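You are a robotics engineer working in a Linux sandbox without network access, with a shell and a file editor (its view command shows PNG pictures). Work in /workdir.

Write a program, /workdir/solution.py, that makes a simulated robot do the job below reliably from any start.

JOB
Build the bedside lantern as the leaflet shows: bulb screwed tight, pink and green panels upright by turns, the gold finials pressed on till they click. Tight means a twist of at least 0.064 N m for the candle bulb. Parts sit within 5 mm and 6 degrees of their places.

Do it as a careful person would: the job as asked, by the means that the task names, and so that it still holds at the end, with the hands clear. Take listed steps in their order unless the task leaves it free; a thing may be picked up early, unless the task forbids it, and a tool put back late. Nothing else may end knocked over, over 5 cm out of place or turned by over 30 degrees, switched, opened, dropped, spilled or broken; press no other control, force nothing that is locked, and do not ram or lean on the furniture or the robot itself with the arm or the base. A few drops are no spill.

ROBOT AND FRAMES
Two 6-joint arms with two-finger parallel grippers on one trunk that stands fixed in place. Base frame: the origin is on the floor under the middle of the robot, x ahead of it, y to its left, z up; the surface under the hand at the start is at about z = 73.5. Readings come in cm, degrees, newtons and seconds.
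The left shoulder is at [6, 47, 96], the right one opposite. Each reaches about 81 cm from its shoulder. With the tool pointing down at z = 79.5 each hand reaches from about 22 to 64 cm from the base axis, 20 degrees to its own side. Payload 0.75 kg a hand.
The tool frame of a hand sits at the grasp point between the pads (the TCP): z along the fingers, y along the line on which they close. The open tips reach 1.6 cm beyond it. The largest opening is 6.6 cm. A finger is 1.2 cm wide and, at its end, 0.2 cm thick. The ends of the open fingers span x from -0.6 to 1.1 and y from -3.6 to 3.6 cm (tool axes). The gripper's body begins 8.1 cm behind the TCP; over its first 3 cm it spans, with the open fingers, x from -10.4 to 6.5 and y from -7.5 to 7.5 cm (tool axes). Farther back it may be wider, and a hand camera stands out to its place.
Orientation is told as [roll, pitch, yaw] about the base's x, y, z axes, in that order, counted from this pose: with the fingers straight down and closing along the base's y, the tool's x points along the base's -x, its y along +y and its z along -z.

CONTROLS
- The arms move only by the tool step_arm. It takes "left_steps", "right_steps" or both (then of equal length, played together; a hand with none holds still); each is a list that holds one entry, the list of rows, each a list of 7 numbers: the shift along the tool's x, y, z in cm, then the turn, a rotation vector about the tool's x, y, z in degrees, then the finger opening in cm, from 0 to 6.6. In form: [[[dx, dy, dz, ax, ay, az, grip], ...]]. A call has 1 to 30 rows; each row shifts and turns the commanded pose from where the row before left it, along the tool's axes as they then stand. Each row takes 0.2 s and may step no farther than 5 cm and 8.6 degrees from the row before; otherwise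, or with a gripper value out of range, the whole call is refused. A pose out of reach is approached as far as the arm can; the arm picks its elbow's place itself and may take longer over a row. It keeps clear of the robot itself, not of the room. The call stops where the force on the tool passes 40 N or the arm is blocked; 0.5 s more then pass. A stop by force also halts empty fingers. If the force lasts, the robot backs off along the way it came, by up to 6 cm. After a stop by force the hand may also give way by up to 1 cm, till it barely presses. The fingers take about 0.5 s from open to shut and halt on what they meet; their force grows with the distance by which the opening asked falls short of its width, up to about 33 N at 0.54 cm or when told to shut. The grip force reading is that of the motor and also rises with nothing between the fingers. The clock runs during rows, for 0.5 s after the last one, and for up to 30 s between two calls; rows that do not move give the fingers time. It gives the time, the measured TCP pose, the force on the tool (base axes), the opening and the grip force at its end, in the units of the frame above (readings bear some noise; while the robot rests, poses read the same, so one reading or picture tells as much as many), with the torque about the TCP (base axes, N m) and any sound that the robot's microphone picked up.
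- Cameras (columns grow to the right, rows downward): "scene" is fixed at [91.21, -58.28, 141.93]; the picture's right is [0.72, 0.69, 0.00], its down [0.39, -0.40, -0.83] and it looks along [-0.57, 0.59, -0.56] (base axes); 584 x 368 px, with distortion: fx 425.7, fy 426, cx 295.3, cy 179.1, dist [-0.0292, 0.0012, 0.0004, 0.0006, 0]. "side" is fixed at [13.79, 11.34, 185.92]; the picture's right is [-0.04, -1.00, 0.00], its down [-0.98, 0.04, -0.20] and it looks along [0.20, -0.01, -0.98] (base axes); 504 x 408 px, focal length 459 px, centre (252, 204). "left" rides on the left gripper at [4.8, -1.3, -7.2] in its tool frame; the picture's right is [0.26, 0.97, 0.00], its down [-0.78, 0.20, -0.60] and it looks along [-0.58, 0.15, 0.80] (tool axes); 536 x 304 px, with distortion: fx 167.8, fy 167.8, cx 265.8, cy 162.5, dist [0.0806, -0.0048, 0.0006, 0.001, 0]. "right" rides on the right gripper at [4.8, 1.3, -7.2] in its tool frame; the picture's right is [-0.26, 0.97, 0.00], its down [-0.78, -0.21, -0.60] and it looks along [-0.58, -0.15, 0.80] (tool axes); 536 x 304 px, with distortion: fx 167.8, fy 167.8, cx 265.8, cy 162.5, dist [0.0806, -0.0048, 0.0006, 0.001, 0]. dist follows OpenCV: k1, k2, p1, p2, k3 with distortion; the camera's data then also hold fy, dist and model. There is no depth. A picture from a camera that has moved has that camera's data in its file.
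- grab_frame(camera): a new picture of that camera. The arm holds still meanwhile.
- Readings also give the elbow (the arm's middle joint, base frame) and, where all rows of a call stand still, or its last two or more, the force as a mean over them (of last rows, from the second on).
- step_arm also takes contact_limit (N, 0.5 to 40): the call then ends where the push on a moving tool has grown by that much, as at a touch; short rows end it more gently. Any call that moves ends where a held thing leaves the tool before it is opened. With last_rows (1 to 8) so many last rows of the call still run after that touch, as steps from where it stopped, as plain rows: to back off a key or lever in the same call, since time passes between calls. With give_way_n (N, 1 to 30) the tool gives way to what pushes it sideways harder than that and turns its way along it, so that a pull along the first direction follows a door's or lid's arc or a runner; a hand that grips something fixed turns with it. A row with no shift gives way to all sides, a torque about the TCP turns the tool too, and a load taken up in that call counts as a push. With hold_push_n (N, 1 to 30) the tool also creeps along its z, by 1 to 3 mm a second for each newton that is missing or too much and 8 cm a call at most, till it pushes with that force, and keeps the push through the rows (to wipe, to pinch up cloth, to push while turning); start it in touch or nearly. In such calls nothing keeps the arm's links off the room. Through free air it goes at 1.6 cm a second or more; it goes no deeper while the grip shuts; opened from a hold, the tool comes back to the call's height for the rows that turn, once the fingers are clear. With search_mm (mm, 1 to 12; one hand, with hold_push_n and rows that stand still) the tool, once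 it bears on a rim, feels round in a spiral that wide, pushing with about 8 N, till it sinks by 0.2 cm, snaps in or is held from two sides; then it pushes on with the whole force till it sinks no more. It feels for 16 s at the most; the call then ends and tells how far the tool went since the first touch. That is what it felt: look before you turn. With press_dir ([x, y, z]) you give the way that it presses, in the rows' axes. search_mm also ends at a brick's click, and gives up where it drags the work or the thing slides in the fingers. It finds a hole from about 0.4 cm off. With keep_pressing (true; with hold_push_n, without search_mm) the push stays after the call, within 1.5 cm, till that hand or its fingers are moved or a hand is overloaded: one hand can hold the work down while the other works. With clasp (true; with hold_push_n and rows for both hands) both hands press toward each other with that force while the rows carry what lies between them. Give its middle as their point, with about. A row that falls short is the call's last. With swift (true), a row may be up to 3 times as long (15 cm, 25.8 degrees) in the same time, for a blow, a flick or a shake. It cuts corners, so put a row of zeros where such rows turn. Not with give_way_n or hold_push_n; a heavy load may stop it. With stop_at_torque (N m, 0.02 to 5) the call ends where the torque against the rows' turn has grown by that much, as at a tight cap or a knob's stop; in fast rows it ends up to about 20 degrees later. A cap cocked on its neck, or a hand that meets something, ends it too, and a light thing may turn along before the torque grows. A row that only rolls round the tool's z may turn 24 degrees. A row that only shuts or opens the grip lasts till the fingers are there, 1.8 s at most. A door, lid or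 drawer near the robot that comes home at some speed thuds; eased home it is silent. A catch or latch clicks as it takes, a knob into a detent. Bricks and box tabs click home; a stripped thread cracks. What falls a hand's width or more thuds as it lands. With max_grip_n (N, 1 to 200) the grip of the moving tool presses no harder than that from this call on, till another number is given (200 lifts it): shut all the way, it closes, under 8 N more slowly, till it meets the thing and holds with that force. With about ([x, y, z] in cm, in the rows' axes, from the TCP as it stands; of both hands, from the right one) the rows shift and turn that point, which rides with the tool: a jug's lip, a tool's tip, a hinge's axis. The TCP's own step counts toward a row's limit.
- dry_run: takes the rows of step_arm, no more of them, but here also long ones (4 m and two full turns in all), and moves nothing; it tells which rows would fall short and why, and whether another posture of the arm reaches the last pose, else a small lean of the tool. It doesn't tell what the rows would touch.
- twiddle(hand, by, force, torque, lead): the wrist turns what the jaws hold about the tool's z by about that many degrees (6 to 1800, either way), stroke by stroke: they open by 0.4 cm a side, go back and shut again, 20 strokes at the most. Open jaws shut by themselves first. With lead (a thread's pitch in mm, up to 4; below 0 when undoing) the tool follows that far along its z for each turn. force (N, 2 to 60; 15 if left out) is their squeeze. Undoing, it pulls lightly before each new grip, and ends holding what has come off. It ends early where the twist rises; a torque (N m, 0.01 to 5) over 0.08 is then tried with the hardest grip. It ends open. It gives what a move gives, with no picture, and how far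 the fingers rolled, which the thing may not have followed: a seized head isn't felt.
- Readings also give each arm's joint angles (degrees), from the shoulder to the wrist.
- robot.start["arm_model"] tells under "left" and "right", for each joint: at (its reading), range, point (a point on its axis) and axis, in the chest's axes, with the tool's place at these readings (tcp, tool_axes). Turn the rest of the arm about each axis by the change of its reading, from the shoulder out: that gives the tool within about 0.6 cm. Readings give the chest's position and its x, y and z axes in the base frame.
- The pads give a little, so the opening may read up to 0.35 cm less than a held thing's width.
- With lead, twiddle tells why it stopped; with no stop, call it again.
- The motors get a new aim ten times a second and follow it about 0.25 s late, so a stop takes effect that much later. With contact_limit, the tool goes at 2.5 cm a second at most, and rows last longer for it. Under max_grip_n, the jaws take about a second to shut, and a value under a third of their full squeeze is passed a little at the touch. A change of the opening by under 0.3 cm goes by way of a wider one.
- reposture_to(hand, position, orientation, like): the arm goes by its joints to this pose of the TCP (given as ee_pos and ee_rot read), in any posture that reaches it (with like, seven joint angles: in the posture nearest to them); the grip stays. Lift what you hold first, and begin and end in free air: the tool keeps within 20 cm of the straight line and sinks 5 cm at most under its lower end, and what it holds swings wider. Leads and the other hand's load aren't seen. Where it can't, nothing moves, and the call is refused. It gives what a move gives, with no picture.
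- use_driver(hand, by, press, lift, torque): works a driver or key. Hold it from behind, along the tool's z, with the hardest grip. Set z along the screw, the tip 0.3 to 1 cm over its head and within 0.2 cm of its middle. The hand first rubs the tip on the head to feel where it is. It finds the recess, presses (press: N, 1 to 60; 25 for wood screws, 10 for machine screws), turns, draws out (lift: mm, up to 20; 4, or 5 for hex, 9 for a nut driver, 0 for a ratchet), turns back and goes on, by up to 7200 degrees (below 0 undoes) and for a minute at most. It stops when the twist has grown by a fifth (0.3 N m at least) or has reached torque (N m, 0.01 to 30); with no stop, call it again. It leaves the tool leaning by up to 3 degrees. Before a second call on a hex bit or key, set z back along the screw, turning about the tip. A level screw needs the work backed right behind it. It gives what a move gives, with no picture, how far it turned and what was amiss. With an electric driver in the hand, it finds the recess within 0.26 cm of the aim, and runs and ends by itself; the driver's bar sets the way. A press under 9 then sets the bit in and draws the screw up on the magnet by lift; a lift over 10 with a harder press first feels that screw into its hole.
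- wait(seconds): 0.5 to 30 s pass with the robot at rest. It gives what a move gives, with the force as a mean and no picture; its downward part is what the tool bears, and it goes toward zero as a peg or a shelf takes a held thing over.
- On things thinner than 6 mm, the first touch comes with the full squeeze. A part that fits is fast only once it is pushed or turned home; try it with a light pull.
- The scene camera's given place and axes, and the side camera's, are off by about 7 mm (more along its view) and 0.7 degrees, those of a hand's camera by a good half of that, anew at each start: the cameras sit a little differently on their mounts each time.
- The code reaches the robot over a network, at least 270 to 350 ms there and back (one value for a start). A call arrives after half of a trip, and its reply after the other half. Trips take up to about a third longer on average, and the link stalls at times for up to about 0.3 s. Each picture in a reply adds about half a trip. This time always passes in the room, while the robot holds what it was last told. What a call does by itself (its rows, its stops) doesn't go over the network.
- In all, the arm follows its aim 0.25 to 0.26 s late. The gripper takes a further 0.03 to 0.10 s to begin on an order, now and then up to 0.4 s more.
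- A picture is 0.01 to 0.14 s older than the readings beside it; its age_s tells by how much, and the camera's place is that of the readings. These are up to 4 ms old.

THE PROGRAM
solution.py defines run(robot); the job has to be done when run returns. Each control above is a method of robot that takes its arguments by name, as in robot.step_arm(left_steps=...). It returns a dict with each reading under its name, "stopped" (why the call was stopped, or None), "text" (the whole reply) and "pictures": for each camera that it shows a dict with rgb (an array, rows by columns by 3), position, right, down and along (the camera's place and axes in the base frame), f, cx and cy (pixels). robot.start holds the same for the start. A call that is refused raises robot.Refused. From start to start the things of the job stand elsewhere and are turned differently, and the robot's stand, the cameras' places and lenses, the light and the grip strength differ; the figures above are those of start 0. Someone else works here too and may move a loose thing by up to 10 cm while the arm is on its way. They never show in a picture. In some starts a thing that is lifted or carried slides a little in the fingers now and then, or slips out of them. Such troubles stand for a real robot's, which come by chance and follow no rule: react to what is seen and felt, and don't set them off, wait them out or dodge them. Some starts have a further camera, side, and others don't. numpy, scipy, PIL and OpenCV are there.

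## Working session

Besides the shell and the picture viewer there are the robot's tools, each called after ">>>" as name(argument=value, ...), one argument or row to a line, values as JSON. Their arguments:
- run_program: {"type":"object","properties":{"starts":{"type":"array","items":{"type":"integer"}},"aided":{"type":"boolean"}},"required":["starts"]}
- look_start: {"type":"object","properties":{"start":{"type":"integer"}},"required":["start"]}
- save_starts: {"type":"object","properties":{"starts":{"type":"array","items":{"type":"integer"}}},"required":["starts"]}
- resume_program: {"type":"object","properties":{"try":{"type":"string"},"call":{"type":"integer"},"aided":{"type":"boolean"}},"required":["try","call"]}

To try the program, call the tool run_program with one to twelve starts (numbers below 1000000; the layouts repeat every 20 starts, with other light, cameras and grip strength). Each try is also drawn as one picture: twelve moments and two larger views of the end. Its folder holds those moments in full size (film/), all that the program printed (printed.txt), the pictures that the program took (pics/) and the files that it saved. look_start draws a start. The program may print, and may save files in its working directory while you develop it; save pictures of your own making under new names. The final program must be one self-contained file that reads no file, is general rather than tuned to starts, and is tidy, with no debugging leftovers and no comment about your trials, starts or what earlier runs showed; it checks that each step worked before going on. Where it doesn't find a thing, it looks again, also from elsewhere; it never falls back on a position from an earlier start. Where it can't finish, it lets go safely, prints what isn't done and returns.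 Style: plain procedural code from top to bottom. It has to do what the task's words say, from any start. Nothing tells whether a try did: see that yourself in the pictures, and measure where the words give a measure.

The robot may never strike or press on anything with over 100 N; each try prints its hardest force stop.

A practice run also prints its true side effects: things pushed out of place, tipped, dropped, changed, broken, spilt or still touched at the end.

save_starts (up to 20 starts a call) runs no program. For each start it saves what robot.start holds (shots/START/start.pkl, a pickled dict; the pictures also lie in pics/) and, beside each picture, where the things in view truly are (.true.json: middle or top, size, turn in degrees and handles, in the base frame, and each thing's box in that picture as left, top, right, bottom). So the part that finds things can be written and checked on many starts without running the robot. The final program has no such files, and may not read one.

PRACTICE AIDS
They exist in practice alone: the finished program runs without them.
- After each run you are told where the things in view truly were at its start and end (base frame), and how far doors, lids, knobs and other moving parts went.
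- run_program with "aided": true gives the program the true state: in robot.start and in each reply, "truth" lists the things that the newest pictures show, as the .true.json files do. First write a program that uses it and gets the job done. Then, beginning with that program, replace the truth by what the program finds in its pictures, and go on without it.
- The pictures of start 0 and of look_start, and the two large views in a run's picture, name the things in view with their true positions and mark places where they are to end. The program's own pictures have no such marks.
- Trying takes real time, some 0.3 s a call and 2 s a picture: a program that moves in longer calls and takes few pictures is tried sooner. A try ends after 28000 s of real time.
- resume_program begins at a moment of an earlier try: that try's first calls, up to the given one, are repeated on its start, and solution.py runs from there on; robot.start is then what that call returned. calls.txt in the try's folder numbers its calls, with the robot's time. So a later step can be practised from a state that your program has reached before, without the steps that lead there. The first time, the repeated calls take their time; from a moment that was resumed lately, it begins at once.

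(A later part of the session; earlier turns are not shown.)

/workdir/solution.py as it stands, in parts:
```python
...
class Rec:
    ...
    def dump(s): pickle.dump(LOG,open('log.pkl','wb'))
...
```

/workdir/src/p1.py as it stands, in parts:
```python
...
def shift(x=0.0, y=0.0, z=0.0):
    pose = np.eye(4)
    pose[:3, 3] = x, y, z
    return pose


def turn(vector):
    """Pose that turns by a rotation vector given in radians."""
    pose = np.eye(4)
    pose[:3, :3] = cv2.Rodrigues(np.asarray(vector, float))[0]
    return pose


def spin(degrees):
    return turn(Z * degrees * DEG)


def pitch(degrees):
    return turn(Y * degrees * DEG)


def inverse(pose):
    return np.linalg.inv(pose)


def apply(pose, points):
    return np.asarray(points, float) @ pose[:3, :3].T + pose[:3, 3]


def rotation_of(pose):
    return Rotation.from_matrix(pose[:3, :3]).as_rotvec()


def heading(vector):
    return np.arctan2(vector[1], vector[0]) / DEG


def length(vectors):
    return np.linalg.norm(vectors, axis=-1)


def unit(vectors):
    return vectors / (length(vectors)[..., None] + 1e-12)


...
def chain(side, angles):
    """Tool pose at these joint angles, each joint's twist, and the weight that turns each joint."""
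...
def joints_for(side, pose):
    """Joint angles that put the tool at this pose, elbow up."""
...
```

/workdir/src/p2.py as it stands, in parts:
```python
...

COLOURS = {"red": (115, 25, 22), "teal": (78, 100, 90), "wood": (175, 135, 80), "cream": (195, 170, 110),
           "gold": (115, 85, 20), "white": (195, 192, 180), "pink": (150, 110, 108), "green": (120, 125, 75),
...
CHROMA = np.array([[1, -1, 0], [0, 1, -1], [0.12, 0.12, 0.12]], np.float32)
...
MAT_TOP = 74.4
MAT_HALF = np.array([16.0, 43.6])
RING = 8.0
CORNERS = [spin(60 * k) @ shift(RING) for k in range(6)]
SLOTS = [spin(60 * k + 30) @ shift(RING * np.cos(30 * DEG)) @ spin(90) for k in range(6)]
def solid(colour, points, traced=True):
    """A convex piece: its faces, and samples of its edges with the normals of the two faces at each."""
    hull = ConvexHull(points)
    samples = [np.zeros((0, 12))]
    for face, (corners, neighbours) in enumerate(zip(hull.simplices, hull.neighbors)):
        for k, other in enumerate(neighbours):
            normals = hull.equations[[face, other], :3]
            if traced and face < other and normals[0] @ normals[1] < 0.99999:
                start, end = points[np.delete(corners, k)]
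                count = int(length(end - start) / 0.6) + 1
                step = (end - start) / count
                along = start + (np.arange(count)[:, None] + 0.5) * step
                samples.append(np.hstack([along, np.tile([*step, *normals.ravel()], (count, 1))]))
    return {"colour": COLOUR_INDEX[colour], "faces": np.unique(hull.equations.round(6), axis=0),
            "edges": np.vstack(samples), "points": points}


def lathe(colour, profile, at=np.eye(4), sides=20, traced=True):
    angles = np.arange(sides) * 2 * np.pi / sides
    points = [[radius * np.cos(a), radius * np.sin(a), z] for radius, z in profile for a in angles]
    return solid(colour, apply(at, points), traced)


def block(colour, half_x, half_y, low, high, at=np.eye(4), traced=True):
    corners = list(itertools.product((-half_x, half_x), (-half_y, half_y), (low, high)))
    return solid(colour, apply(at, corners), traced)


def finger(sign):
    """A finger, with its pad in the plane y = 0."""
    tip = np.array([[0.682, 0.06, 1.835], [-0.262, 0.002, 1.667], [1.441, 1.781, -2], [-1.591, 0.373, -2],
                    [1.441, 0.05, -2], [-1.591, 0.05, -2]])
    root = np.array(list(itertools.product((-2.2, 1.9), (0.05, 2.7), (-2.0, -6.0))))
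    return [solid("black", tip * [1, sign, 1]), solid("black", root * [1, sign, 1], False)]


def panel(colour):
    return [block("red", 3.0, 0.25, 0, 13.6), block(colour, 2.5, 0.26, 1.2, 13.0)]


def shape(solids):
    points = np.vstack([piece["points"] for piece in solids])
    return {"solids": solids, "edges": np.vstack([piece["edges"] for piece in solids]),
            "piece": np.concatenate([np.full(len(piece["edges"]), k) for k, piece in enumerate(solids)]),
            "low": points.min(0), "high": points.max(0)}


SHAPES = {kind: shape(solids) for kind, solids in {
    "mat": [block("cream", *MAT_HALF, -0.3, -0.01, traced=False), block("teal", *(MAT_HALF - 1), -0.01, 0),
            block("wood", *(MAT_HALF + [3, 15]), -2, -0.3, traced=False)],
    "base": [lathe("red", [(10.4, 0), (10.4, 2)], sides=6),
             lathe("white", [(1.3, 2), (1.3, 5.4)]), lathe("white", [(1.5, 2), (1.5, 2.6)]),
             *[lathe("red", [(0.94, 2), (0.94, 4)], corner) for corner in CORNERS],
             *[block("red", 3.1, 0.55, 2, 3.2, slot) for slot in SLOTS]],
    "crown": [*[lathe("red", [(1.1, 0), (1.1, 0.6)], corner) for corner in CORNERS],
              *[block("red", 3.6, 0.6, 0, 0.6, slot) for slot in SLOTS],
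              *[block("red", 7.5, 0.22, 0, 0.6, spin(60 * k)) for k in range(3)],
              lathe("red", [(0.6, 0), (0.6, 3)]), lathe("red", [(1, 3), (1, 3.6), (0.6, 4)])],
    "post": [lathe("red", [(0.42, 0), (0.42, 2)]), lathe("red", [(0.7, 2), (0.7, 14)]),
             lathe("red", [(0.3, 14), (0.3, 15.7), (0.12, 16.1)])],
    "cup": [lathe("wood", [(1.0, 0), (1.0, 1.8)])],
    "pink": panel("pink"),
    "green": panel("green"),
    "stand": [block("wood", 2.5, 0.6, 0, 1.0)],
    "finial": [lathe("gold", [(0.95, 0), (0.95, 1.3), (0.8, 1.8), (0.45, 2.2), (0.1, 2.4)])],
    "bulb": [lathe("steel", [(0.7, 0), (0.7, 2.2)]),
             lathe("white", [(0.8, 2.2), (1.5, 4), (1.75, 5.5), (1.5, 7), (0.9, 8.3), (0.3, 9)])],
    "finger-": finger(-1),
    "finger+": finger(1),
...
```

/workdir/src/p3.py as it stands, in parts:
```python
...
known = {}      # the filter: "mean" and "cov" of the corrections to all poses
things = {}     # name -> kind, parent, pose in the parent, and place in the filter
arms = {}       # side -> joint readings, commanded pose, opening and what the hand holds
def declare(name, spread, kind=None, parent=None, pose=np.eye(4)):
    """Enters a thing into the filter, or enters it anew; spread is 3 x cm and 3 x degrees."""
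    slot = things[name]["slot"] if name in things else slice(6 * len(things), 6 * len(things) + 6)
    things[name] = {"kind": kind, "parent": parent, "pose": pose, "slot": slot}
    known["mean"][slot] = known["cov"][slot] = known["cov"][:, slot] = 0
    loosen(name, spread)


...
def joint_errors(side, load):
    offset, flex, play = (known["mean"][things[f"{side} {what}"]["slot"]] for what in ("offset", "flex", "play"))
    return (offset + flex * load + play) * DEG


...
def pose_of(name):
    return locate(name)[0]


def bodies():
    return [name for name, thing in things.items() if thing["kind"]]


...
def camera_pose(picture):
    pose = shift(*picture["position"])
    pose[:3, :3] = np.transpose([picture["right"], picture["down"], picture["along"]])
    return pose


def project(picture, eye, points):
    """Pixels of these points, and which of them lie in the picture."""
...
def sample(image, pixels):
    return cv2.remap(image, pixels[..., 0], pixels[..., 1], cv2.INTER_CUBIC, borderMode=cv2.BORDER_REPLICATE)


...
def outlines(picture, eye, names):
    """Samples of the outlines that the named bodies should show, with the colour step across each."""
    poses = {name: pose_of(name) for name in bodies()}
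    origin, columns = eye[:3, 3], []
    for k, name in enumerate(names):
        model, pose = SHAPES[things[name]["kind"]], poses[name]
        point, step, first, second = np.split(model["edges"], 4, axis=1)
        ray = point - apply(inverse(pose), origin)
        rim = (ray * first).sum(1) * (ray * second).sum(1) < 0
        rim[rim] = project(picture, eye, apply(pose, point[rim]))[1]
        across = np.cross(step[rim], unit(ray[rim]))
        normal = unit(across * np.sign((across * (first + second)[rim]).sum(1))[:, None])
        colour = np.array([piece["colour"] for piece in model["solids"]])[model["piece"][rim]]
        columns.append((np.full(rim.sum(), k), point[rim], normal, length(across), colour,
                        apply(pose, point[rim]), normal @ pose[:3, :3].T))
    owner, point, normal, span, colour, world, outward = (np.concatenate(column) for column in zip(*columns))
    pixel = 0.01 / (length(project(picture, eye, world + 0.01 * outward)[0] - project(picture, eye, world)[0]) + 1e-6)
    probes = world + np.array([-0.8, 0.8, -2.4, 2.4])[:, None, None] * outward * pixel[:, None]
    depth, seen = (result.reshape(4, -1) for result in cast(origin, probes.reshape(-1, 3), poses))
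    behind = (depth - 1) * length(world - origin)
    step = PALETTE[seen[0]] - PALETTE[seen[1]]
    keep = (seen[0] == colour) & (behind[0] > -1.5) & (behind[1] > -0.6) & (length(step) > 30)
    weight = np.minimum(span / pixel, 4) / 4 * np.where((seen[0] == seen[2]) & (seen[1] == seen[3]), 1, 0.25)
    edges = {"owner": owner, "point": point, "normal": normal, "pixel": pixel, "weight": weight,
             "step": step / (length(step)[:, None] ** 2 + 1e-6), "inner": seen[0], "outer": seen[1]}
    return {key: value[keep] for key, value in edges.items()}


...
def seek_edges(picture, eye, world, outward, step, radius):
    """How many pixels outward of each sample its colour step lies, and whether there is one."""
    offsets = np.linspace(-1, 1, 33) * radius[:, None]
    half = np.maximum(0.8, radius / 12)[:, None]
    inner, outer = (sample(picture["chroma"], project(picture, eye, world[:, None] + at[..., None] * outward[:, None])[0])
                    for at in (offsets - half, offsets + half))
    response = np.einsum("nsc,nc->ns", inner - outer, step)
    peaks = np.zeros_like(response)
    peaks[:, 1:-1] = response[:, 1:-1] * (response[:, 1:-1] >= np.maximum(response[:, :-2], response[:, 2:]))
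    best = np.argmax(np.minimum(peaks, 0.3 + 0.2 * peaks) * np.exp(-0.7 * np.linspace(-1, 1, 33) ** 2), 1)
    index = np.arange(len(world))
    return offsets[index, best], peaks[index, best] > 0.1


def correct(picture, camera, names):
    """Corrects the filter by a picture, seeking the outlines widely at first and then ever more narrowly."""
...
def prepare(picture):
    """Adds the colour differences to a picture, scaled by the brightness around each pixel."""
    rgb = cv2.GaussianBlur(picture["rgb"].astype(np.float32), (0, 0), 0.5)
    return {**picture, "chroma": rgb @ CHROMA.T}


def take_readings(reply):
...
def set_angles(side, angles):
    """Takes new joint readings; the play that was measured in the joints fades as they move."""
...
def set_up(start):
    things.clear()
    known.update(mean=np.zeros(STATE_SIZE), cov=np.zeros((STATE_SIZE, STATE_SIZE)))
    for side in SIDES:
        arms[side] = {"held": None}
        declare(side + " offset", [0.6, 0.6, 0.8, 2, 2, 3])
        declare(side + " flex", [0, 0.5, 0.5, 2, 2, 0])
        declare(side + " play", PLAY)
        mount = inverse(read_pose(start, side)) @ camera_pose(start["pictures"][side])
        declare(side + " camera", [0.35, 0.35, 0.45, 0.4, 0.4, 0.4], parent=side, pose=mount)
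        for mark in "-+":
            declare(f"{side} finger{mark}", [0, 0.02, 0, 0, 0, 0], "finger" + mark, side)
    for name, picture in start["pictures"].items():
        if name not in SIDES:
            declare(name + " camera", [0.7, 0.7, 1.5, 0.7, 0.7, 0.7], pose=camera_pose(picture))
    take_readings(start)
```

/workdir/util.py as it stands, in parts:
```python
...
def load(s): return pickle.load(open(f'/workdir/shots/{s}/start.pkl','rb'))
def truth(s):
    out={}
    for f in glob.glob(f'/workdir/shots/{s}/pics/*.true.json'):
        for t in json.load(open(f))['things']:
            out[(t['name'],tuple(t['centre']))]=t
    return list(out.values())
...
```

```bash
cd /workdir/src && python - <<'E'
s=open('p2.py').read()
s=s.replace('"teal": (78, 100, 90)','"teal": (85, 100, 93)').replace("np.array([16.0, 43.6])","np.array([15.1, 42.6])")
s=s[:s.index('def finger(')]+'''def finger(sign):
    """A finger, with its pad in the plane y = 0."""
    tip = np.array([[0.682, 0.06, 1.835], [-0.262, 0.002, 1.667], [1.441, 1.781, -2], [-1.591, 0.373, -2],
                    [1.441, 0.373, -2], [-0.8, 1.781, -2]])
    root = np.array([[x, y, z] for x in (-1.8, 1.7) for y, z in ((0.5, -2), (1.8, -2), (2.7, -3), (3.4, -6), (0.5, -6))])
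    return [solid("black", tip * [1, sign, 1]), solid("black", root * [1, sign, 1], False)]


def panel(colour):
    return [block("red", 2.93, 0.21, 0, 13.5),
            *[block(colour, 2.5, 0.005, 1.2, 12.9, shift(0, y)) for y in (-0.21, 0.21)]]


def shape(solids):
    points = np.vstack([piece["points"] for piece in solids])
    return {"solids": solids, "edges": np.vstack([piece["edges"] for piece in solids]),
            "piece": np.concatenate([np.full(len(piece["edges"]), k) for k, piece in enumerate(solids)]),
            "points": points, "low": points.min(0), "high": points.max(0)}


SHAPES = {kind: shape(solids) for kind, solids in {
    "mat": [block("teal", *MAT_HALF, -0.01, 0), block("cream", *(MAT_HALF + 1), -0.3, -0.01, traced=False),
            block("wood", *(MAT_HALF + [3, 15]), -2, -0.3, traced=False)],
    "base": [lathe("red", [(10.33, 0), (10.33, 1.86), (10.17, 2)], sides=6),
             lathe("white", [(1.34, 2), (1.34, 5.4)]), lathe("white", [(1.61, 2), (1.61, 3.3)]),
             *[lathe("red", [(0.92, 2), (0.92, 3.97)], corner) for corner in CORNERS],
             *[block("red", 3.1, 0.8, 2, 3.4, slot) for slot in SLOTS]],
    "crown": [*[lathe("red", [(1.08, 0.6), (1.08, 1.08)], corner) for corner in CORNERS],
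              *[block("red", 3.6, 0.64, 0.85, 0.92, slot) for slot in SLOTS],
              *[block("red", 7.5, 0.33, 0.68, 0.78, spin(60 * k)) for k in range(3)],
              lathe("red", [(1.2, 0), (1.2, 1.1)]), lathe("red", [(0.8, 1), (0.8, 3)]),
              lathe("red", [(1.19, 3.1), (1.19, 3.3), (0.5, 3.97)])],
    "post": [lathe("red", [(0.42, 0), (0.42, 2)]), lathe("red", [(0.7, 1.96), (0.7, 13.76)]),
             lathe("red", [(0.32, 13.5), (0.32, 15.63), (0.08, 16.06)]),
             lathe("gold", [(0.73, 2.7), (0.73, 3.05)]), lathe("gold", [(0.73, 12.65), (0.73, 13.03)])],
    "cup": [lathe("wood", [(1.06, 0), (1.06, 1.6)])],
    "pink": panel("pink"),
    "green": panel("green"),
    "stand": [block("wood", 2.47, 0.86, 0, 1.32)],
    "finial": [lathe("gold", [(0.81, 0), (0.81, 1.3)]), lathe("gold", [(0.89, 1.28), (0.66, 1.72), (0.08, 2.3)])],
    "bulb": [lathe("steel", [(0.62, 0), (0.62, 2.2)]),
             lathe("white", [(0.97, 2.2), (1.77, 4.2), (1.77, 5.8), (0.81, 8.2), (0.1, 8.85)])],
    "ring": [lathe("wood", [(1.45, 0), (1.45, 1.4)])],
    "finger-": finger(-1),
    "finger+": finger(1),
}.items()}


'''
s=s.replace("MAT_HALF = np.array([15.1, 42.6])","MAT_HALF = np.array([15.1, 42.6])")
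open('p2.py','w').write(s)
s=open('p3.py').read()
s=s.replace('''    poses = {name: pose_of(name) for name in bodies()}
    origin''','''    poses = {name: pose_of(name) for name in bodies()} | picture.get("carried", {})
    origin''')
s=s.replace('''    index = np.arange(len(world))
    return offsets[index, best], peaks[index, best] > 0.1''','''    index = np.arange(len(world))
    return offsets[index, best], peaks[index, best] > 0.1''')
s=s.replace('''    best = np.argmax(np.minimum(peaks''','''    peaks /= 0.25 + np.maximum(inner[..., 2], outer[..., 2]) / 48
    best = np.argmax(np.minimum(peaks''')
open('p3.py','w').write(s)
E
cat > p4.py <<'E'
# ---------------------------------------------------------------- finding things

CELL = 0.4
GRID = np.stack(np.meshgrid(np.arange(6, 84, CELL), np.arange(-80, 80, CELL), indexing="ij"), -1)


def ring_of(radius, z, count=8, phase=0):
    angles = phase * DEG + np.arange(count) * 2 * np.pi / count
    return np.stack([radius * np.cos(angles), radius * np.sin(angles), np.full(count, z)], 1)


def frame_of(margin):
    half_x, half_y = MAT_HALF + margin
    return np.array([[sign * half_x, y, 0] for sign in (-1, 1) for y in np.linspace(-40, 40, 14)]
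                    + [[x, sign * half_y, 0] for sign in (-1, 1) for x in np.linspace(-13, 13, 9)])


def paper_probes(colour):
    face = np.array([[x, 0, z] for x in (-1.8, 0, 1.8) for z in (3, 6, 9, 12)])
    rim = np.array([[x, 0, z] for x in (-2.7, 2.7) for z in (3, 6, 9, 12)] + [[x, 0, 13.2] for x in (-2, 0, 2)])
    return [(colour, 1, face), ("red", 0.5, rim), ("red", -0.5, rim * [1.45, 1, 1])]


# For each kind: a colour, whether it is due (+) or not (-), and the points where that holds.
PROBES = {
    "mat": [("teal", 0.5, frame_of(-0.6)), ("teal", 0.5, frame_of(-2)),
            ("teal", -0.5, frame_of(0.6)), ("teal", -0.5, frame_of(2))],
    "base": [("red", 0.5, ring_of(9.6, 2, 6)), ("red", 0.5, ring_of(4.5, 2, 6)), ("red", -0.5, ring_of(10, 2, 6, 30)),
             ("white", 0.5, ring_of(1, 5))],
    "crown": [("red", 0.5, ring_of(8.5, 1, 6)), ("red", 0.5, ring_of(6.9, 1, 6, 30)),
              ("red", -0.5, ring_of(4.4, 1, 6, 30)), ("red", -0.5, ring_of(8.6, 1, 6, 30))],
    "pink": paper_probes("pink"),
    "green": paper_probes("green"),
    "post": [("red", 1, np.array([[0, 0, z] for z in (4, 6, 8, 10, 12)])),
             ("red", -0.7, np.vstack([ring_of(1.6, z) for z in (4, 8, 12)]))],
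    "bulb": [("white", 1, np.vstack([ring_of(0.7, z, 4) for z in (4.5, 6, 7.5)])),
             ("white", -1, np.vstack([ring_of(3.2, z) for z in (4.5, 6)]))],
    "ring": [("wood", 1, ring_of(1.1, 1.5)), ("wood", -0.6, ring_of(0.2, 1.5, 3)), ("wood", -0.4, ring_of(2.2, 1.5))],
    "finial": [("gold", 1, np.vstack([ring_of(0.4, z, 4) for z in (0.5, 1.5)])), ("gold", -1, ring_of(1.9, 1))],
}
YAWS = {"mat": np.arange(-15, 15.1, 1.5), "base": np.arange(0, 60, 4), "crown": np.arange(0, 60, 4),
        "pink": np.arange(0, 180, 10), "green": np.arange(0, 180, 10)}


def ramp(value, low, high):
    return np.clip((value - low) / (high - low), 0, 1)


def colour_map(picture, colour):
    """How surely each pixel has this colour."""
    warm, yellow, light = np.moveaxis(picture["chroma"], -1, 0)
    total = light / CHROMA[2, 0] + 30
    warm, yellow = warm / total, yellow / total
    if colour == "teal":
        return ramp(warm, -0.005, -0.025) * ramp(yellow, 0.1, 0.07)
    if colour == "red":
        return ramp(warm - 1.2 * yellow, 0.015, 0.05)
    if colour == "pink":
        return ramp(warm - 1.2 * yellow, 0.015, 0.05) * ramp(warm, 0.26, 0.18)
    if colour == "green":
        return ramp(yellow, 0.06, 0.09) * ramp(warm, 0.035, 0.015)
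    if colour == "white":
        return ramp(abs(warm), 0.04, 0.02) * ramp(yellow, 0.07, 0.045) * ramp(total, 300, 420)
    if colour == "wood":
        return ramp(yellow, 0.08, 0.11) * ramp(warm, 0.05, 0.08) * ramp(warm, 0.25, 0.2)
    return ramp(yellow - 0.5 * warm, 0.09, 0.14) * ramp(warm, -0.02, 0.02)


def unexplained(picture):
    """Mask of the pixels that show neither a known body nor the black robot."""
    mask = (picture["chroma"][..., 2] > 8).astype(np.float32)
    for name, pose in ({name: pose_of(name) for name in bodies()} | picture["carried"]).items():
        for piece in SHAPES[things[name]["kind"]]["solids"] if name != "mat" else ():
            pixels, inside = project(picture, picture["eye"], apply(pose, piece["points"]))
            if inside.any():
                cv2.fillConvexPoly(mask, cv2.convexHull(pixels.round().astype(np.int32)), 0)
    return cv2.erode(mask, np.ones((3, 3)))


def score_map(kind, pictures, rests):
    """For each cell of the table: how well the colours agree with this kind there, and in which of these poses."""
    masks = [unexplained(picture) for picture in pictures]
    colours = {colour for colour, _, _ in PROBES[kind]}
    maps = [{colour: np.dstack([colour_map(picture, colour) * mask, mask]) for colour in colours}
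            for picture, mask in zip(pictures, masks)]
    layers, scores = {}, []
    for rest in rests:
        score = np.zeros(GRID.shape[:2], np.float32)
        for colour, weight, points in PROBES[kind]:
            for x, y, z in apply(rest, points):
                level = round(2 * z) / 2
                if (colour, level) not in layers:
                    plane = np.dstack([GRID, np.full(GRID.shape[:2], MAT_TOP + level)])
                    total = np.array([0.1, 0.6], np.float32)
                    for picture, images in zip(pictures, maps):
                        pixels, inside = project(picture, picture["eye"], plane)
                        total = total + sample(images[colour], pixels) * inside[..., None]
                    layers[colour, level] = total[..., 0] / total[..., 1]
                score += weight / len(points) * np.roll(layers[colour, level], (-round(x / CELL), -round(y / CELL)), (0, 1))
        scores.append(score)
    return np.max(scores, 0), np.argmax(scores, 0)


def proposals(kind, pictures, rests, count):
    """The likeliest poses of things of this kind, best first."""
    score, choice = score_map(kind, pictures, rests)
    found = []
    for _ in range(count):
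        cell = np.unravel_index(np.argmax(score), score.shape)
        found.append((score[cell], shift(*GRID[cell], MAT_TOP) @ rests[choice[cell]]))
        score[length(GRID - GRID[cell]) < max(2.0, SHAPES[kind]["high"][0])] = -9
    return found


E
cat > p5.py <<'E'
# ---------------------------------------------------------------- moving

REACH = 59.7
SAG = np.array([0, 1.3, 1.2, 2.0, 2.0, 0])
FRICTION = np.array([0.13, 0.9, 0.5, 0.2, 0.25, 0.2])
LIMITS = np.array([[-170, -95, 20, -100, 12, -165], [170, 67, 170, 100, 120, 165]]) * DEG


def call(robot, control, **arguments):
    reply = getattr(robot, control)(**arguments)
    take_readings(reply)
    return reply


def wanted_readings(side, pose):
    angles = joints_for(side, pose)
    return angles - joint_errors(side, chain(side, angles)[2])


def reachable(side, pose):
    angles = joints_for(side, pose)
    near = length(apply(pose, -LINKS[5]) - SHOULDER[side]) <= REACH
    return near and (angles > LIMITS[0]).all() and (angles < LIMITS[1]).all()


def leaned(side, pose, pivot):
    """This pose, leaned toward the shoulder about a pivot just as far as is needed to reach it."""
    axis = unit(np.cross(Z, SHOULDER[side] - pivot))
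    for degrees in np.arange(0, 60, 1.0):
        result = shift(*pivot) @ turn(axis * degrees * DEG) @ shift(*-pivot) @ pose
        if length(apply(result, -LINKS[5]) - SHOULDER[side]) <= REACH:
            break
    return result


def command_for(side, readings):
    """The pose to command so that the soft joints, moving on as they last did, come to these readings."""
    arm = arms[side]
    lead = arm["way"] * FRICTION - SAG * chain(side, readings)[2] + np.where(arm["way"] > 0, *arm["trim"])
    angles = readings + lead * DEG
    angles[2] = max(angles[2], 20 * DEG)
    return chain(side, angles)[0]


def resume_control(robot, side):
    """Sets the commanded pose anew, to where the arm now stands."""
    arm = arms[side]
    arm["aim"] = arm["angles"]
    arm["command"] = command_for(side, arm["aim"])
    angles = np.insert(joints_for(side, arm["command"]) / DEG, 2, 0)
    call(robot, "reposture_to", hand=side, position=arm["command"][:3, 3].tolist(), like=angles.tolist(),
         orientation=Rotation.from_matrix((arm["command"] @ DOWN)[:3, :3]).as_euler("xyz", degrees=True).tolist())


def rows_to(side, command):
    arm, rows = arms[side], []
    change = inverse(arm["command"]) @ command
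    rotation = rotation_of(change)
    count = int(max(length(change[:3, 3]) / 4.9, length(rotation) / (8.4 * DEG))) + 1
    for k in range(count):
        step = apply(turn(-rotation * k / count), change[:3, 3] / count)
        rows.append([*step.tolist(), *(rotation / count / DEG).tolist(), float(arm["grip"])])
    arm["command"] = command
    return rows


def eased(side, waypoints, pace):
    """Joint readings, one set per row, along these waypoints: at most pace cm a row, slower at both ends."""
    waypoints = np.array(waypoints)
    poses = [chain(side, angles)[0] for angles in waypoints]
    costs = [max(length(b[:3, 3] - a[:3, 3]), length(rotation_of(inverse(a) @ b)) / DEG / 2.2, 1e-6) / pace
             for a, b in zip(poses, poses[1:])]
    marks = np.concatenate([[0], np.cumsum(costs)])
    count = int(marks[-1] + 2 * min(1, marks[-1]) ** 0.5) + 1
    speeds = np.minimum(np.minimum(np.arange(count) + 1, np.arange(count, 0, -1) - 0.4) / 3, 1)
    times = np.cumsum(speeds) / speeds.sum() * marks[-1]
    return np.transpose([np.interp(times, marks, column) for column in waypoints.T])


def follow(robot, side, legs, pace=3.2, free=True, **options):
    """Takes the hand through lists of true poses.  Returns why it was stopped, or None."""
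    arm, rows = arms[side], []
    here = arm["angles"]
    for leg in legs:
        for readings in eased(side, [here] + [wanted_readings(side, pose) for pose in leg], pace):
            moved = abs(readings - here) > 0.01 * DEG
            arm["way"] = np.where(moved, np.sign(readings - here), arm["way"])
            rows += rows_to(side, command_for(side, readings))
            here = readings
    arm["aim"] = here
    stopped = play(robot, side, rows, **options)
    if free and not stopped:
        learned = 0.6 * (arm["aim"] - arm["angles"]) / DEG
        arm["trim"] += learned * [arm["way"] > 0, arm["way"] < 0]
    return stopped


def play(robot, side, rows, **options):
    for first in range(0, len(rows), 30):
        reply = call(robot, "step_arm", **{side + "_steps": [rows[first:first + 30]]}, **options)
        if reply["stopped"] or any("out of reach" in key for key in reply):
            return reply["stopped"] or "out of reach"
    return None


def look(robot, camera, names=None):
    """Takes a picture and corrects the filter by it."""
    picture = prepare(robot.grab_frame(camera=camera)["pictures"][camera])
    return learn_from(picture, camera, names)


def carrier(name):
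    parent = things[name]["parent"]
    return parent if parent in SIDES or parent is None else carrier(parent)


def learn_from(picture, camera, names=None):
    if camera in SIDES:
        set_angles(camera, joints_for(camera, camera_pose(picture) @ inverse(things[camera + " camera"]["pose"])))
    names = [name for name in names or bodies() if "finger" not in name or carrier(name) == camera]
    picture["match"] = correct(picture, camera + " camera", names)
    picture["eye"] = pose_of(camera + " camera")
    picture["carried"] = {name: pose_of(name) for name in bodies() if carrier(name)}
    return picture


def hand_over(side, point, tilt=0, twist=0):
    """Tool pose at a point, facing away from the shoulder (or twisted from that) and tilted outward."""
    return shift(*point) @ spin(heading(point - SHOULDER[side]) + twist) @ pitch(-tilt) @ DOWN


def view_of(side, point, distance, twist=0):
    """Tool pose from which the hand's camera sees a point well clear of the fingers."""
    pose = hand_over(side, point, -10, twist) @ shift(-4.8 + 0.2 * distance, 0, 7.2 - distance)
    return leaned(side, pose, point)


E
cd .. && cat > rec.py <<'E'


import pickle, time, copy, traceback
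LOG = []
def _strip(reply):
    out = dict(reply)
    if "pictures" in out:
        out["pictures"] = {k: {**p, "rgb": cv2.imencode(".png", p["rgb"], [cv2.IMWRITE_PNG_COMPRESSION, 1])[1]} for k, p in out["pictures"].items()}
    return out
def _snap():
    return dict(mean=known["mean"].copy(), sd=np.sqrt(abs(np.diag(known["cov"]))), things=copy.deepcopy(things), arms=copy.deepcopy(arms))
_txt = []
def note(*a):
    with np.printoptions(precision=2, suppress=True, linewidth=200):
        line = "[%d %.0fs] " % (len(LOG) - 1, _T[0]) + " ".join(("%.2f" % x) if isinstance(x, (float, np.floating)) else str(x) for x in a)
    with open("notes.txt", "a") as f: f.write(line + "\n")
_T = [0]
class Spy:
    def __init__(self, robot):
        self._r = robot; self.start = robot.start; self.Refused = robot.Refused
        LOG.append(dict(name="start", kw={}, out=_strip(robot.start)))
    def __getattr__(self, name):
        def f(**kw):
            pre = copy.deepcopy(arms)
            try: out = getattr(self._r, name)(**kw)
            except self._r.Refused as e:
                note("REFUSED", name, e); raise
            LOG.append(dict(name=name, kw=kw, out=_strip(out), arms=pre))
            _T[0] = out.get("time", _T[0])
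            odd = [l for l in out.get("text", "").split("\n") if not l.startswith(("left_", "right_", "chest", "time", "left joints", "right joints"))] if name != "grab_frame" else []
            if odd: note(name, odd)
            return out
        return f
_learn = learn_from
def learn_from(picture, camera, *a, **k):
    before = known["mean"].copy()
    r = _learn(picture, camera, *a, **k)
    LOG[-1].setdefault("snaps", {})[camera] = dict(_snap(), before=before, match=picture.get("match"))
    return r
_run = run
def run(robot):
    t = time.process_time()
    try: _run(Spy(robot))
    except Exception:
        note(traceback.format_exc()); print(traceback.format_exc()[-700:])
    finally:
        note("cpu", time.process_time() - t)
        pickle.dump(LOG, open("log.pkl", "wb"))
        pickle.dump((known, things, arms), open("end.pkl", "wb"))
E
cat > mk.sh <<'E'
#!/bin/bash
# dev build: parts + optional experiment + recorder
cd /workdir; cat src/p[0-9].py $1 rec.py > solution.py; python -c "import ast;ast.parse(open('solution.py').read())"
E
chmod +x mk.sh
cat > t.py <<'E'
from dev import *
for s in range(20):
    d=load(s); set_up(d); t=time.time()
    pics={k:dict(prepare(p),eye=camera_pose(p),carried={}) for k,p in d['pictures'].items() if k!='side'}
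    T=truth(s); posts=np.array([t['centre'] for t in T if 'post' in t['name']]); c=posts.mean(0)[:2]+[5.3,-17.5]
    (sc,M),=proposals('mat',list(pics.values()),[spin(a) for a in YAWS['mat']],1)
    declare('mat',[1.5,1.5,0,0,0,1.5],'mat',None,M); learn_from(pics['scene'],'scene'); 
    (sb,B),(sb2,_)=proposals('base',list(pics.values()),[spin(a) for a in YAWS['base']],2)
    b=[t for t in T if 'base' in t['name']][0]
    print(s,'%.1fs'%(time.time()-t),'%.2f'%sc,M[:2,3]-c,pose_of('mat')[:2,3]-c,'%.1f'%heading(pose_of('mat')[:3,0]),[t['yaw'] for t in T if 'post' in t['name']][0],np.round(pics['scene']['match']['mat'],2),'base %.2f %.2f'%(sb,sb2),B[:2,3]-b['centre'][:2],'%.0f'%((heading(B[:3,0])-b['yaw']+30)%60-30))
E
python t.py
```

```text
0 0.3s 0.41 [-0.85 -0.97] [ 0.1  -1.03] 1.3 -89.0 [168.43   0.93] base 0.99 0.63 [-0.6 -1. ] -3
1 0.3s 0.41 [-0.5  0. ] [ 0.29 -0.26] -0.1 -90.0 [142.26   0.81] base 0.69 0.67 [38.5  9.2] -18
2 0.3s 0.36 [-0.1  1. ] [0.18 0.5 ] -0.1 -90.0 [134.79   0.85] base 0.80 0.64 [ 0.5 -1.8] -2
3 0.2s 0.44 [ 0.3 -1.2] [ 0.25 -0.92] 0.2 -90.0 [127.07   0.95] base 1.01 0.73 [ 0.1 -0.8] -6
4 0.3s 0.45 [1.1 0.8] [0.68 0.97] 0.3 -90.0 [160.55   0.97] base 0.87 0.77 [-0.3  0.4] -2
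5 0.3s 0.48 [-0.5  1.2] [-0.57  0.91] 0.4 -90.0 [212.76   0.9 ] base 1.04 0.78 [-0.3  0.4] -2
6 0.3s 0.44 [ 0.9 -1.6] [ 0.62 -0.89] 0.1 -90.0 [196.39   0.89] base 0.83 0.77 [ 0.8 -0.8] 2
7 0.3s 0.43 [-1.45  1.52] [-1.64  0.82] -1.1 -91.0 [134.1    0.96] base 0.97 0.76 [-1.5  0.7] -1
8 0.3s 0.50 [-0.2 -1.2] [-0.12 -0.76] 0.3 -90.0 [127.8    0.96] base 0.91 0.59 [-0.1 -0.7] -4
9 0.3s 0.32 [-0.6   1.02] [2.12 0.97] -3.2 -92.0 [179.59   0.28] base 0.85 0.74 [-0.5  0.2] -4
10 0.3s 0.44 [ 1.1 -1.2] [ 0.75 -0.71] -0.4 -90.0 [175.7    0.98] base 0.94 0.67 [ 0.9 -0.4] -6
11 0.3s 0.36 [-0.3  0. ] [-0.23 -0.87] 1.1 -90.0 [156.62   0.93] base 0.90 0.60 [-0.5 -0.8] 6
12 0.3s 0.44 [-0.3  -0.53] [-0.02 -1.07] -0.8 -90.0 [143.8    0.83] base 0.95 0.65 [ 0.4 -0.5] -6
13 0.3s 0.36 [-0.05 -0.25] [-0.4   0.36] -0.9 -91.0 [164.28   0.88] base 0.91 0.76 [-0.4  0.2] -5
14 0.2s 0.42 [ 0.65 -1.7 ] [ 0.39 -0.47] -0.2 -91.0 [201.53   0.94] base 0.80 0.65 [ 0.3 -0.5] -1
15 0.3s 0.36 [-1.3 -1.2] [-0.63 -0.55] -0.1 -90.0 [160.51   0.88] base 0.87 0.86 [ -1.1 -65.2] 2
16 0.3s 0.45 [-0.7 -1. ] [-0.54 -1.21] -0.3 -91.0 [217.31   0.88] base 0.90 0.78 [-0.4 -1.4] 3
17 0.3s 0.43 [2.7  0.22] [1.88 0.79] 1.4 -89.0 [204.41   0.97] base 0.82 0.65 [ 0.7 -0.2] 1
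18 0.3s 0.50 [0.3 0.8] [0.11 0.39] 0.1 -90.0 [185.94   0.95] base 0.83 0.78 [ -3.2 -64.3] 8
19 0.2s 0.34 [-0.45 -0.58] [-0.17 -0.42] 2.0 -88.0 [140.37   0.79] base 0.74 0.68 [  4.8 -60.6] 0
```

```bash
cd /workdir && python - <<'E'
s=open('src/p2.py').read()
s=s.replace("if traced and face < other and","if face < other and").replace('''"edges": np.vstack(samples), "points": points}''','''"edges": np.vstack(samples) if traced else np.zeros((0, 12)), "points": points,
            "cloud": np.vstack([points, np.vstack(samples)[:, :3]])}''').replace("samples = [np.zeros((0, 12))]","samples = []")
s=s.replace('''    points = np.vstack([piece["points"] for piece in solids])
    return {''','''    points = np.vstack([piece["points"] for piece in solids])
    cloud = np.vstack([piece["cloud"] for piece in solids])
    cloud = cloud[np.unique((cloud / 0.5).round(), axis=0, return_index=True)[1]]
    return {''').replace('''"points": points, "low"''','''"points": points, "cloud": cloud, "low"''')
open('src/p2.py','w').write(s)
s=open('src/p3.py').read()
s=s.replace('''arms[side] = {"held": None}''','''arms[side] = {"held": None, "grip": 6.6, "way": np.ones(6), "trim": np.zeros((2, 6))}''')
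open('src/p3.py','w').write(s)
E
cat > e1.py <<'E'
def joint_line(side, start, end):
    a, b = joints_for(side, start), joints_for(side, end)
    count = int(abs(b - a).max() / (3 * DEG)) + 1
    return [chain(side, a + (b - a) * (k + 1) / count)[0] for k in range(count)]


def go(robot, side, pose, pace=3.2):
    here = pose_of(side)
    legs = []
    if here[2, 3] < 98 and length(pose[:3, 3] - here[:3, 3]) > 12:
        here = leaned(side, shift(0, 0, 101 - here[2, 3]) @ here, here[:3, 3] + Z * (101 - here[2, 3]))
        legs.append([here])
    return follow(robot, side, legs + [joint_line(side, here, pose)], pace)


def run(robot):
    set_up(robot.start)
    pics = {k: dict(prepare(p), eye=camera_pose(p), carried={}) for k, p in robot.start["pictures"].items()}
    (sc, M), = proposals("mat", list(pics.values()), [spin(a) for a in YAWS["mat"]], 1)
    declare("mat", [1.5, 1.5, 0, 0, 0, 1.5], "mat", None, M)
    park = {s: hand_over(s, np.array([28, -45 * SIGN[s], 110.])) for s in SIDES}
    for s in SIDES:
        resume_control(robot, s)
        go(robot, s, park[s])
    for c in pics:
        if c not in SIDES:
            look(robot, c)
    rng = np.random.default_rng(1)
    for s, spots in (("left", [(6, 30, 0), (-8, 30, 25), (-6, 8, -25), (8, 10, 0)]), ("right", [(6, -42, 0), (-10, -40, -25), (-6, -18, 25), (10, -12, 0), (-4, 0, -25)])):
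        for x, y, tw in spots:
            go(robot, s, view_of(s, apply(M, [x, y, 0]), 37, tw))
            note(s, look(robot, s)["match"])
        p = apply(M, [-5, -2 * SIGN[s], 0])
        base = view_of(s, p, 29, 0)
        base = shift(*unit((SHOULDER[s] - p) * [1, 1, 0]) * 2) @ base
        for k in range(26):
            a = [1.5, .5, .15][k % 3]
            if k % 3 == 0: T = base
            T = shift(*rng.normal(0, a, 3) * [1, 1, .7]) @ T @ turn(rng.normal(0, a, 3) * DEG * 1.3)
            T = leaned(s, T, p)
            go(robot, s, T)
            look(robot, s)
            note(s, (arms[s]["aim"] - arms[s]["angles"]) / DEG, arms[s]["way"], pose_of(s)[:3, 3] - T[:3, 3])
        go(robot, s, park[s])
E
./mk.sh e1.py
```

```text
(no output)
```

>>> run_program(
  starts=[0,7,8,9,10,16],
)

```text
start 0: the program ran to its end; ended at 148 s after 130 calls; force stops 0; side effects: none; picture: runs/005_start0/film.png
truly, at the start (base frame, cm): lantern base middle [39.0, 9.4, 77.1], turned -89.0 degrees; lantern post middle [46.7, 24.5, 82.4], turned -89.0 degrees; plum blossom panel middle [46.0, 36.7, 81.2], turned -89.0 degrees; lantern post middle [43.6, 29.5, 82.4], turned -89.0 degrees; bamboo panel middle [38.0, 36.6, 81.2], turned -89.0 degrees; lantern post middle [39.9, 24.4, 82.4], turned -89.0 degrees; plum blossom panel middle [30.0, 36.4, 81.2], turned -89.0 degrees; lantern post middle [36.8, 29.3, 82.4], turned -89.0 degrees; bamboo panel middle [45.8, 45.2, 81.2], turned -89.0 degrees; lantern post middle [33.1, 24.3, 82.4], turned -89.0 degrees; plum blossom panel middle [37.8, 45.0, 81.2], turned -89.0 degrees; lantern post middle [30.0, 29.2, 82.4], turned -89.0 degrees; bamboo panel middle [29.8, 44.9, 81.2], turned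 -89.0 degrees; lantern crown middle [40.0, -14.7, 76.4], turned 7.0 degrees; gold finial middle [31.7, -26.3, 75.6], turned -89.0 degrees; gold finial middle [37.2, -26.2, 75.6], turned -89.0 degrees
truly, at the end (base frame, cm): lantern base middle [39.0, 9.4, 77.1], turned -89.0 degrees; lantern post middle [46.7, 24.5, 82.4], turned -89.0 degrees; plum blossom panel middle [46.0, 36.7, 81.2], turned -89.0 degrees; lantern post middle [43.6, 29.5, 82.4], turned -89.0 degrees; bamboo panel middle [38.0, 36.6, 81.2], turned -89.0 degrees; lantern post middle [39.9, 24.4, 82.4], turned -89.0 degrees; plum blossom panel middle [30.0, 36.4, 81.2], turned -89.0 degrees; lantern post middle [36.8, 29.3, 82.4], turned -89.0 degrees; bamboo panel middle [45.8, 45.2, 81.2], turned -89.0 degrees; lantern post middle [33.1, 24.3, 82.4], turned -89.0 degrees; plum blossom panel middle [37.8, 45.0, 81.2], turned -89.0 degrees; lantern post middle [30.0, 29.2, 82.4], turned -89.0 degrees; bamboo panel middle [29.8, 44.9, 81.2], turned -89.0 degrees; lantern crown middle [40.0, -14.7, 76.4], turned 7.0 degrees; gold finial middle [31.7, -26.3, 75.6], turned -89.0 degrees; gold finial middle [37.2, -26.2, 75.6], turned -89.0 degrees

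start 7: the program ran to its end; ended at 144 s after 130 calls; force stops 0; side effects: none; picture: runs/005_start7/film.png
truly, at the start (base frame, cm): lantern base middle [37.9, -0.7, 77.1], turned -91.0 degrees; lantern post middle [46.0, 14.2, 82.4], turned -91.0 degrees; plum blossom panel middle [45.7, 26.4, 81.2], turned -91.0 degrees; lantern post middle [43.1, 19.2, 82.4], turned -91.0 degrees; bamboo panel middle [37.7, 26.5, 81.2], turned -91.0 degrees; lantern post middle [39.2, 14.3, 82.4], turned -91.0 degrees; plum blossom panel middle [29.7, 26.6, 81.2], turned -91.0 degrees; lantern post middle [36.3, 19.3, 82.4], turned -91.0 degrees; bamboo panel middle [45.7, 34.9, 81.2], turned -91.0 degrees; lantern post middle [32.4, 14.3, 82.4], turned -91.0 degrees; plum blossom panel middle [37.7, 35.0, 81.2], turned -91.0 degrees; lantern post middle [29.5, 19.4, 82.4], turned -91.0 degrees; bamboo panel middle [29.7, 35.1, 81.2], turned -91.0 degrees; lantern crown middle [36.6, -23.2, 76.4], turned -91.0 degrees; gold finial middle [29.5, -36.1, 75.6], turned -91.0 degrees; gold finial middle [35.0, -36.2, 75.6], turned -91.0 degrees
truly, at the end (base frame, cm): lantern base middle [37.9, -0.7, 77.1], turned -91.0 degrees; lantern post middle [46.0, 14.2, 82.4], turned -91.0 degrees; plum blossom panel middle [45.7, 26.4, 81.2], turned -91.0 degrees; lantern post middle [43.1, 19.2, 82.4], turned -91.0 degrees; bamboo panel middle [37.7, 26.5, 81.2], turned -91.0 degrees; lantern post middle [39.2, 14.3, 82.4], turned -91.0 degrees; plum blossom panel middle [29.7, 26.6, 81.2], turned -91.0 degrees; lantern post middle [36.3, 19.3, 82.4], turned -91.0 degrees; bamboo panel middle [45.7, 34.9, 81.2], turned -91.0 degrees; lantern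 post middle [32.4, 14.3, 82.4], turned -91.0 degrees; plum blossom panel middle [37.7, 35.0, 81.2], turned -91.0 degrees; lantern post middle [29.5, 19.4, 82.4], turned -91.0 degrees; bamboo panel middle [29.7, 35.1, 81.2], turned -91.0 degrees; lantern crown middle [36.6, -23.2, 76.4], turned -91.0 degrees; gold finial middle [29.5, -36.1, 75.6], turned -91.0 degrees; gold finial middle [35.0, -36.2, 75.6], turned -91.0 degrees

start 8: the program ran to its end; ended at 145 s after 130 calls; force stops 0; side effects: none; picture: runs/005_start8/film.png
truly, at the start (base frame, cm): lantern base middle [48.9, -4.9, 77.1], turned -4.0 degrees; lantern post middle [52.0, 10.6, 82.4], turned -90.0 degrees; plum blossom panel middle [51.5, 22.8, 81.2], turned -90.0 degrees; lantern post middle [49.0, 15.6, 82.4], turned -90.0 degrees; bamboo panel middle [43.5, 22.8, 81.2], turned -90.0 degrees; lantern post middle [45.2, 10.6, 82.4], turned -90.0 degrees; plum blossom panel middle [35.5, 22.8, 81.2], turned -90.0 degrees; lantern post middle [42.2, 15.6, 82.4], turned -90.0 degrees; bamboo panel middle [51.5, 31.3, 81.2], turned -90.0 degrees; lantern post middle [38.4, 10.6, 82.4], turned -90.0 degrees; plum blossom panel middle [43.5, 31.3, 81.2], turned -90.0 degrees; lantern post middle [35.4, 15.6, 82.4], turned -90.0 degrees; bamboo panel middle [35.5, 31.3, 81.2], turned -90.0 degrees; lantern crown middle [42.9, -26.9, 76.4], turned -90.0 degrees; gold finial middle [35.9, -39.9, 75.6], turned -90.0 degrees; gold finial middle [45.1, -42.3, 75.6], turned 148.0 degrees
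truly, at the end (base frame, cm): lantern base middle [48.9, -4.9, 77.1], turned -4.0 degrees; lantern post middle [52.0, 10.6, 82.4], turned -90.0 degrees; plum blossom panel middle [51.5, 22.8, 81.2], turned -90.0 degrees; lantern post middle [49.0, 15.6, 82.4], turned -90.0 degrees; bamboo panel middle [43.5, 22.8, 81.2], turned -90.0 degrees; lantern post middle [45.2, 10.6, 82.4], turned -90.0 degrees; plum blossom panel middle [35.5, 22.8, 81.2], turned -90.0 degrees; lantern post middle [42.2, 15.6, 82.4], turned -90.0 degrees; bamboo panel middle [51.5, 31.3, 81.2], turned -90.0 degrees; lantern post middle [38.4, 10.6, 82.4], turned -90.0 degrees; plum blossom panel middle [43.5, 31.3, 81.2], turned -90.0 degrees; lantern post middle [35.4, 15.6, 82.4], turned -90.0 degrees; bamboo panel middle [35.5, 31.3, 81.2], turned -90.0 degrees; lantern crown middle [42.9, -26.9, 76.4], turned -90.0 degrees; gold finial middle [35.9, -39.9, 75.6], turned -90.0 degrees; gold finial middle [45.1, -42.3, 75.6], turned 148.0 degrees

start 9: the program ran to its end; ended at 138 s after 130 calls; force stops 0; side effects: none; picture: runs/005_start9/film.png
truly, at the start (base frame, cm): lantern base middle [32.9, -3.8, 77.1], turned -92.0 degrees; lantern post middle [41.5, 10.9, 82.4], turned -92.0 degrees; plum blossom panel middle [41.5, 23.1, 81.2], turned -92.0 degrees; lantern post middle [38.7, 16.0, 82.4], turned -92.0 degrees; bamboo panel middle [33.5, 23.4, 81.2], turned -92.0 degrees; lantern post middle [34.7, 11.1, 82.4], turned -92.0 degrees; plum blossom panel middle [25.5, 23.7, 81.2], turned -92.0 degrees; lantern post middle [31.9, 16.2, 82.4], turned -92.0 degrees; bamboo panel middle [41.8, 31.6, 81.2], turned -92.0 degrees; lantern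 post middle [27.9, 11.4, 82.4], turned -92.0 degrees; plum blossom panel middle [33.8, 31.9, 81.2], turned -92.0 degrees; lantern post middle [25.1, 16.5, 82.4], turned -92.0 degrees; bamboo panel middle [25.8, 32.2, 81.2], turned -92.0 degrees; lantern crown middle [31.1, -26.3, 76.4], turned -92.0 degrees; gold finial middle [26.1, -39.9, 75.6], turned 113.0 degrees; gold finial middle [30.2, -40.9, 75.6], turned 176.0 degrees
truly, at the end (base frame, cm): lantern base middle [32.9, -3.8, 77.1], turned -92.0 degrees; lantern post middle [41.5, 10.9, 82.4], turned -92.0 degrees; plum blossom panel middle [41.5, 23.1, 81.2], turned -92.0 degrees; lantern post middle [38.7, 16.0, 82.4], turned -92.0 degrees; bamboo panel middle [33.5, 23.4, 81.2], turned -92.0 degrees; lantern post middle [34.7, 11.1, 82.4], turned -92.0 degrees; plum blossom panel middle [25.5, 23.7, 81.2], turned -92.0 degrees; lantern post middle [31.9, 16.2, 82.4], turned -92.0 degrees; bamboo panel middle [41.8, 31.6, 81.2], turned -92.0 degrees; lantern post middle [27.9, 11.4, 82.4], turned -92.0 degrees; plum blossom panel middle [33.8, 31.9, 81.2], turned -92.0 degrees; lantern post middle [25.1, 16.5, 82.4], turned -92.0 degrees; bamboo panel middle [25.8, 32.2, 81.2], turned -92.0 degrees; lantern crown middle [31.1, -26.3, 76.4], turned -92.0 degrees; gold finial middle [26.1, -39.9, 75.6], turned 113.0 degrees; gold finial middle [30.2, -40.9, 75.6], turned 176.0 degrees

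start 10: the program ran to its end; ended at 148 s after 130 calls; force stops 0; side effects: none; picture: runs/005_start10/film.png
truly, at the start (base frame, cm): lantern base middle [37.5, 10.0, 77.1], turned -90.0 degrees; lantern post middle [45.5, 25.0, 82.4], turned -90.0 degrees; plum blossom panel middle [45.0, 37.2, 81.2], turned -90.0 degrees; lantern post middle [42.5, 30.0, 82.4], turned -90.0 degrees; bamboo panel middle [37.0, 37.2, 81.2], turned -90.0 degrees; lantern post middle [38.7, 25.0, 82.4], turned -90.0 degrees; plum blossom panel middle [29.0, 37.2, 81.2], turned -90.0 degrees; lantern post middle [35.7, 30.0, 82.4], turned -90.0 degrees; bamboo panel middle [45.0, 45.7, 81.2], turned -90.0 degrees; lantern post middle [31.9, 25.0, 82.4], turned -90.0 degrees; plum blossom panel middle [37.0, 45.7, 81.2], turned -90.0 degrees; lantern post middle [28.9, 30.0, 82.4], turned -90.0 degrees; bamboo panel middle [29.0, 45.7, 81.2], turned -90.0 degrees; lantern crown middle [36.5, -12.5, 76.4], turned -90.0 degrees; gold finial middle [29.5, -25.5, 75.6], turned -90.0 degrees; gold finial middle [38.9, -27.1, 75.6], turned -40.0 degrees
truly, at the end (base frame, cm): lantern base middle [37.5, 10.0, 77.1], turned -90.0 degrees; lantern post middle [45.5, 25.0, 82.4], turned -90.0 degrees; plum blossom panel middle [45.0, 37.2, 81.2], turned -90.0 degrees; lantern post middle [42.5, 30.0, 82.4], turned -90.0 degrees; bamboo panel middle [37.0, 37.2, 81.2], turned -90.0 degrees; lantern post middle [38.7, 25.0, 82.4], turned -90.0 degrees; plum blossom panel middle [29.0, 37.2, 81.2], turned -90.0 degrees; lantern post middle [35.7, 30.0, 82.4], turned -90.0 degrees; bamboo panel middle [45.0, 45.7, 81.2], turned -90.0 degrees; lantern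 post middle [31.9, 25.0, 82.4], turned -90.0 degrees; plum blossom panel middle [37.0, 45.7, 81.2], turned -90.0 degrees; lantern post middle [28.9, 30.0, 82.4], turned -90.0 degrees; bamboo panel middle [29.0, 45.7, 81.2], turned -90.0 degrees; lantern crown middle [36.5, -12.5, 76.4], turned -90.0 degrees; gold finial middle [29.5, -25.5, 75.6], turned -90.0 degrees; gold finial middle [38.9, -27.1, 75.6], turned -40.0 degrees

start 16: the program ran to its end; ended at 143 s after 130 calls; force stops 0; side effects: none; picture: runs/005_start16/film.png
truly, at the start (base frame, cm): lantern base middle [38.0, 11.4, 77.1], turned -91.0 degrees; lantern post middle [46.1, 26.3, 82.4], turned -91.0 degrees; plum blossom panel middle [45.7, 38.5, 81.2], turned -91.0 degrees; lantern post middle [43.1, 31.4, 82.4], turned -91.0 degrees; bamboo panel middle [37.7, 38.6, 81.2], turned -91.0 degrees; lantern post middle [39.3, 26.4, 82.4], turned -91.0 degrees; plum blossom panel middle [29.7, 38.7, 81.2], turned -91.0 degrees; lantern post middle [36.3, 31.4, 82.4], turned -91.0 degrees; bamboo panel middle [45.8, 47.0, 81.2], turned -91.0 degrees; lantern post middle [32.5, 26.4, 82.4], turned -91.0 degrees; plum blossom panel middle [37.8, 47.1, 81.2], turned -91.0 degrees; lantern post middle [29.5, 31.5, 82.4], turned -91.0 degrees; bamboo panel middle [29.8, 47.2, 81.2], turned -91.0 degrees; lantern crown middle [36.8, -11.1, 76.4], turned -91.0 degrees; gold finial middle [29.6, -24.0, 75.6], turned -91.0 degrees; gold finial middle [34.0, -24.0, 75.6], turned -168.0 degrees
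truly, at the end (base frame, cm): lantern base middle [38.0, 11.4, 77.1], turned -91.0 degrees; lantern post middle [46.1, 26.3, 82.4], turned -91.0 degrees; plum blossom panel middle [45.7, 38.5, 81.2], turned -91.0 degrees; lantern post middle [43.1, 31.4, 82.4], turned -91.0 degrees; bamboo panel middle [37.7, 38.6, 81.2], turned -91.0 degrees; lantern post middle [39.3, 26.4, 82.4], turned -91.0 degrees; plum blossom panel middle [29.7, 38.7, 81.2], turned -91.0 degrees; lantern post middle [36.3, 31.4, 82.4], turned -91.0 degrees; bamboo panel middle [45.8, 47.0, 81.2], turned -91.0 degrees; lantern post middle [32.5, 26.4, 82.4], turned -91.0 degrees; plum blossom panel middle [37.8, 47.1, 81.2], turned -91.0 degrees; lantern post middle [29.5, 31.5, 82.4], turned -91.0 degrees; bamboo panel middle [29.8, 47.2, 81.2], turned -91.0 degrees; lantern crown middle [36.8, -11.1, 76.4], turned -91.0 degrees; gold finial middle [29.6, -24.0, 75.6], turned -91.0 degrees; gold finial middle [34.0, -24.0, 75.6], turned -168.0 degrees
```

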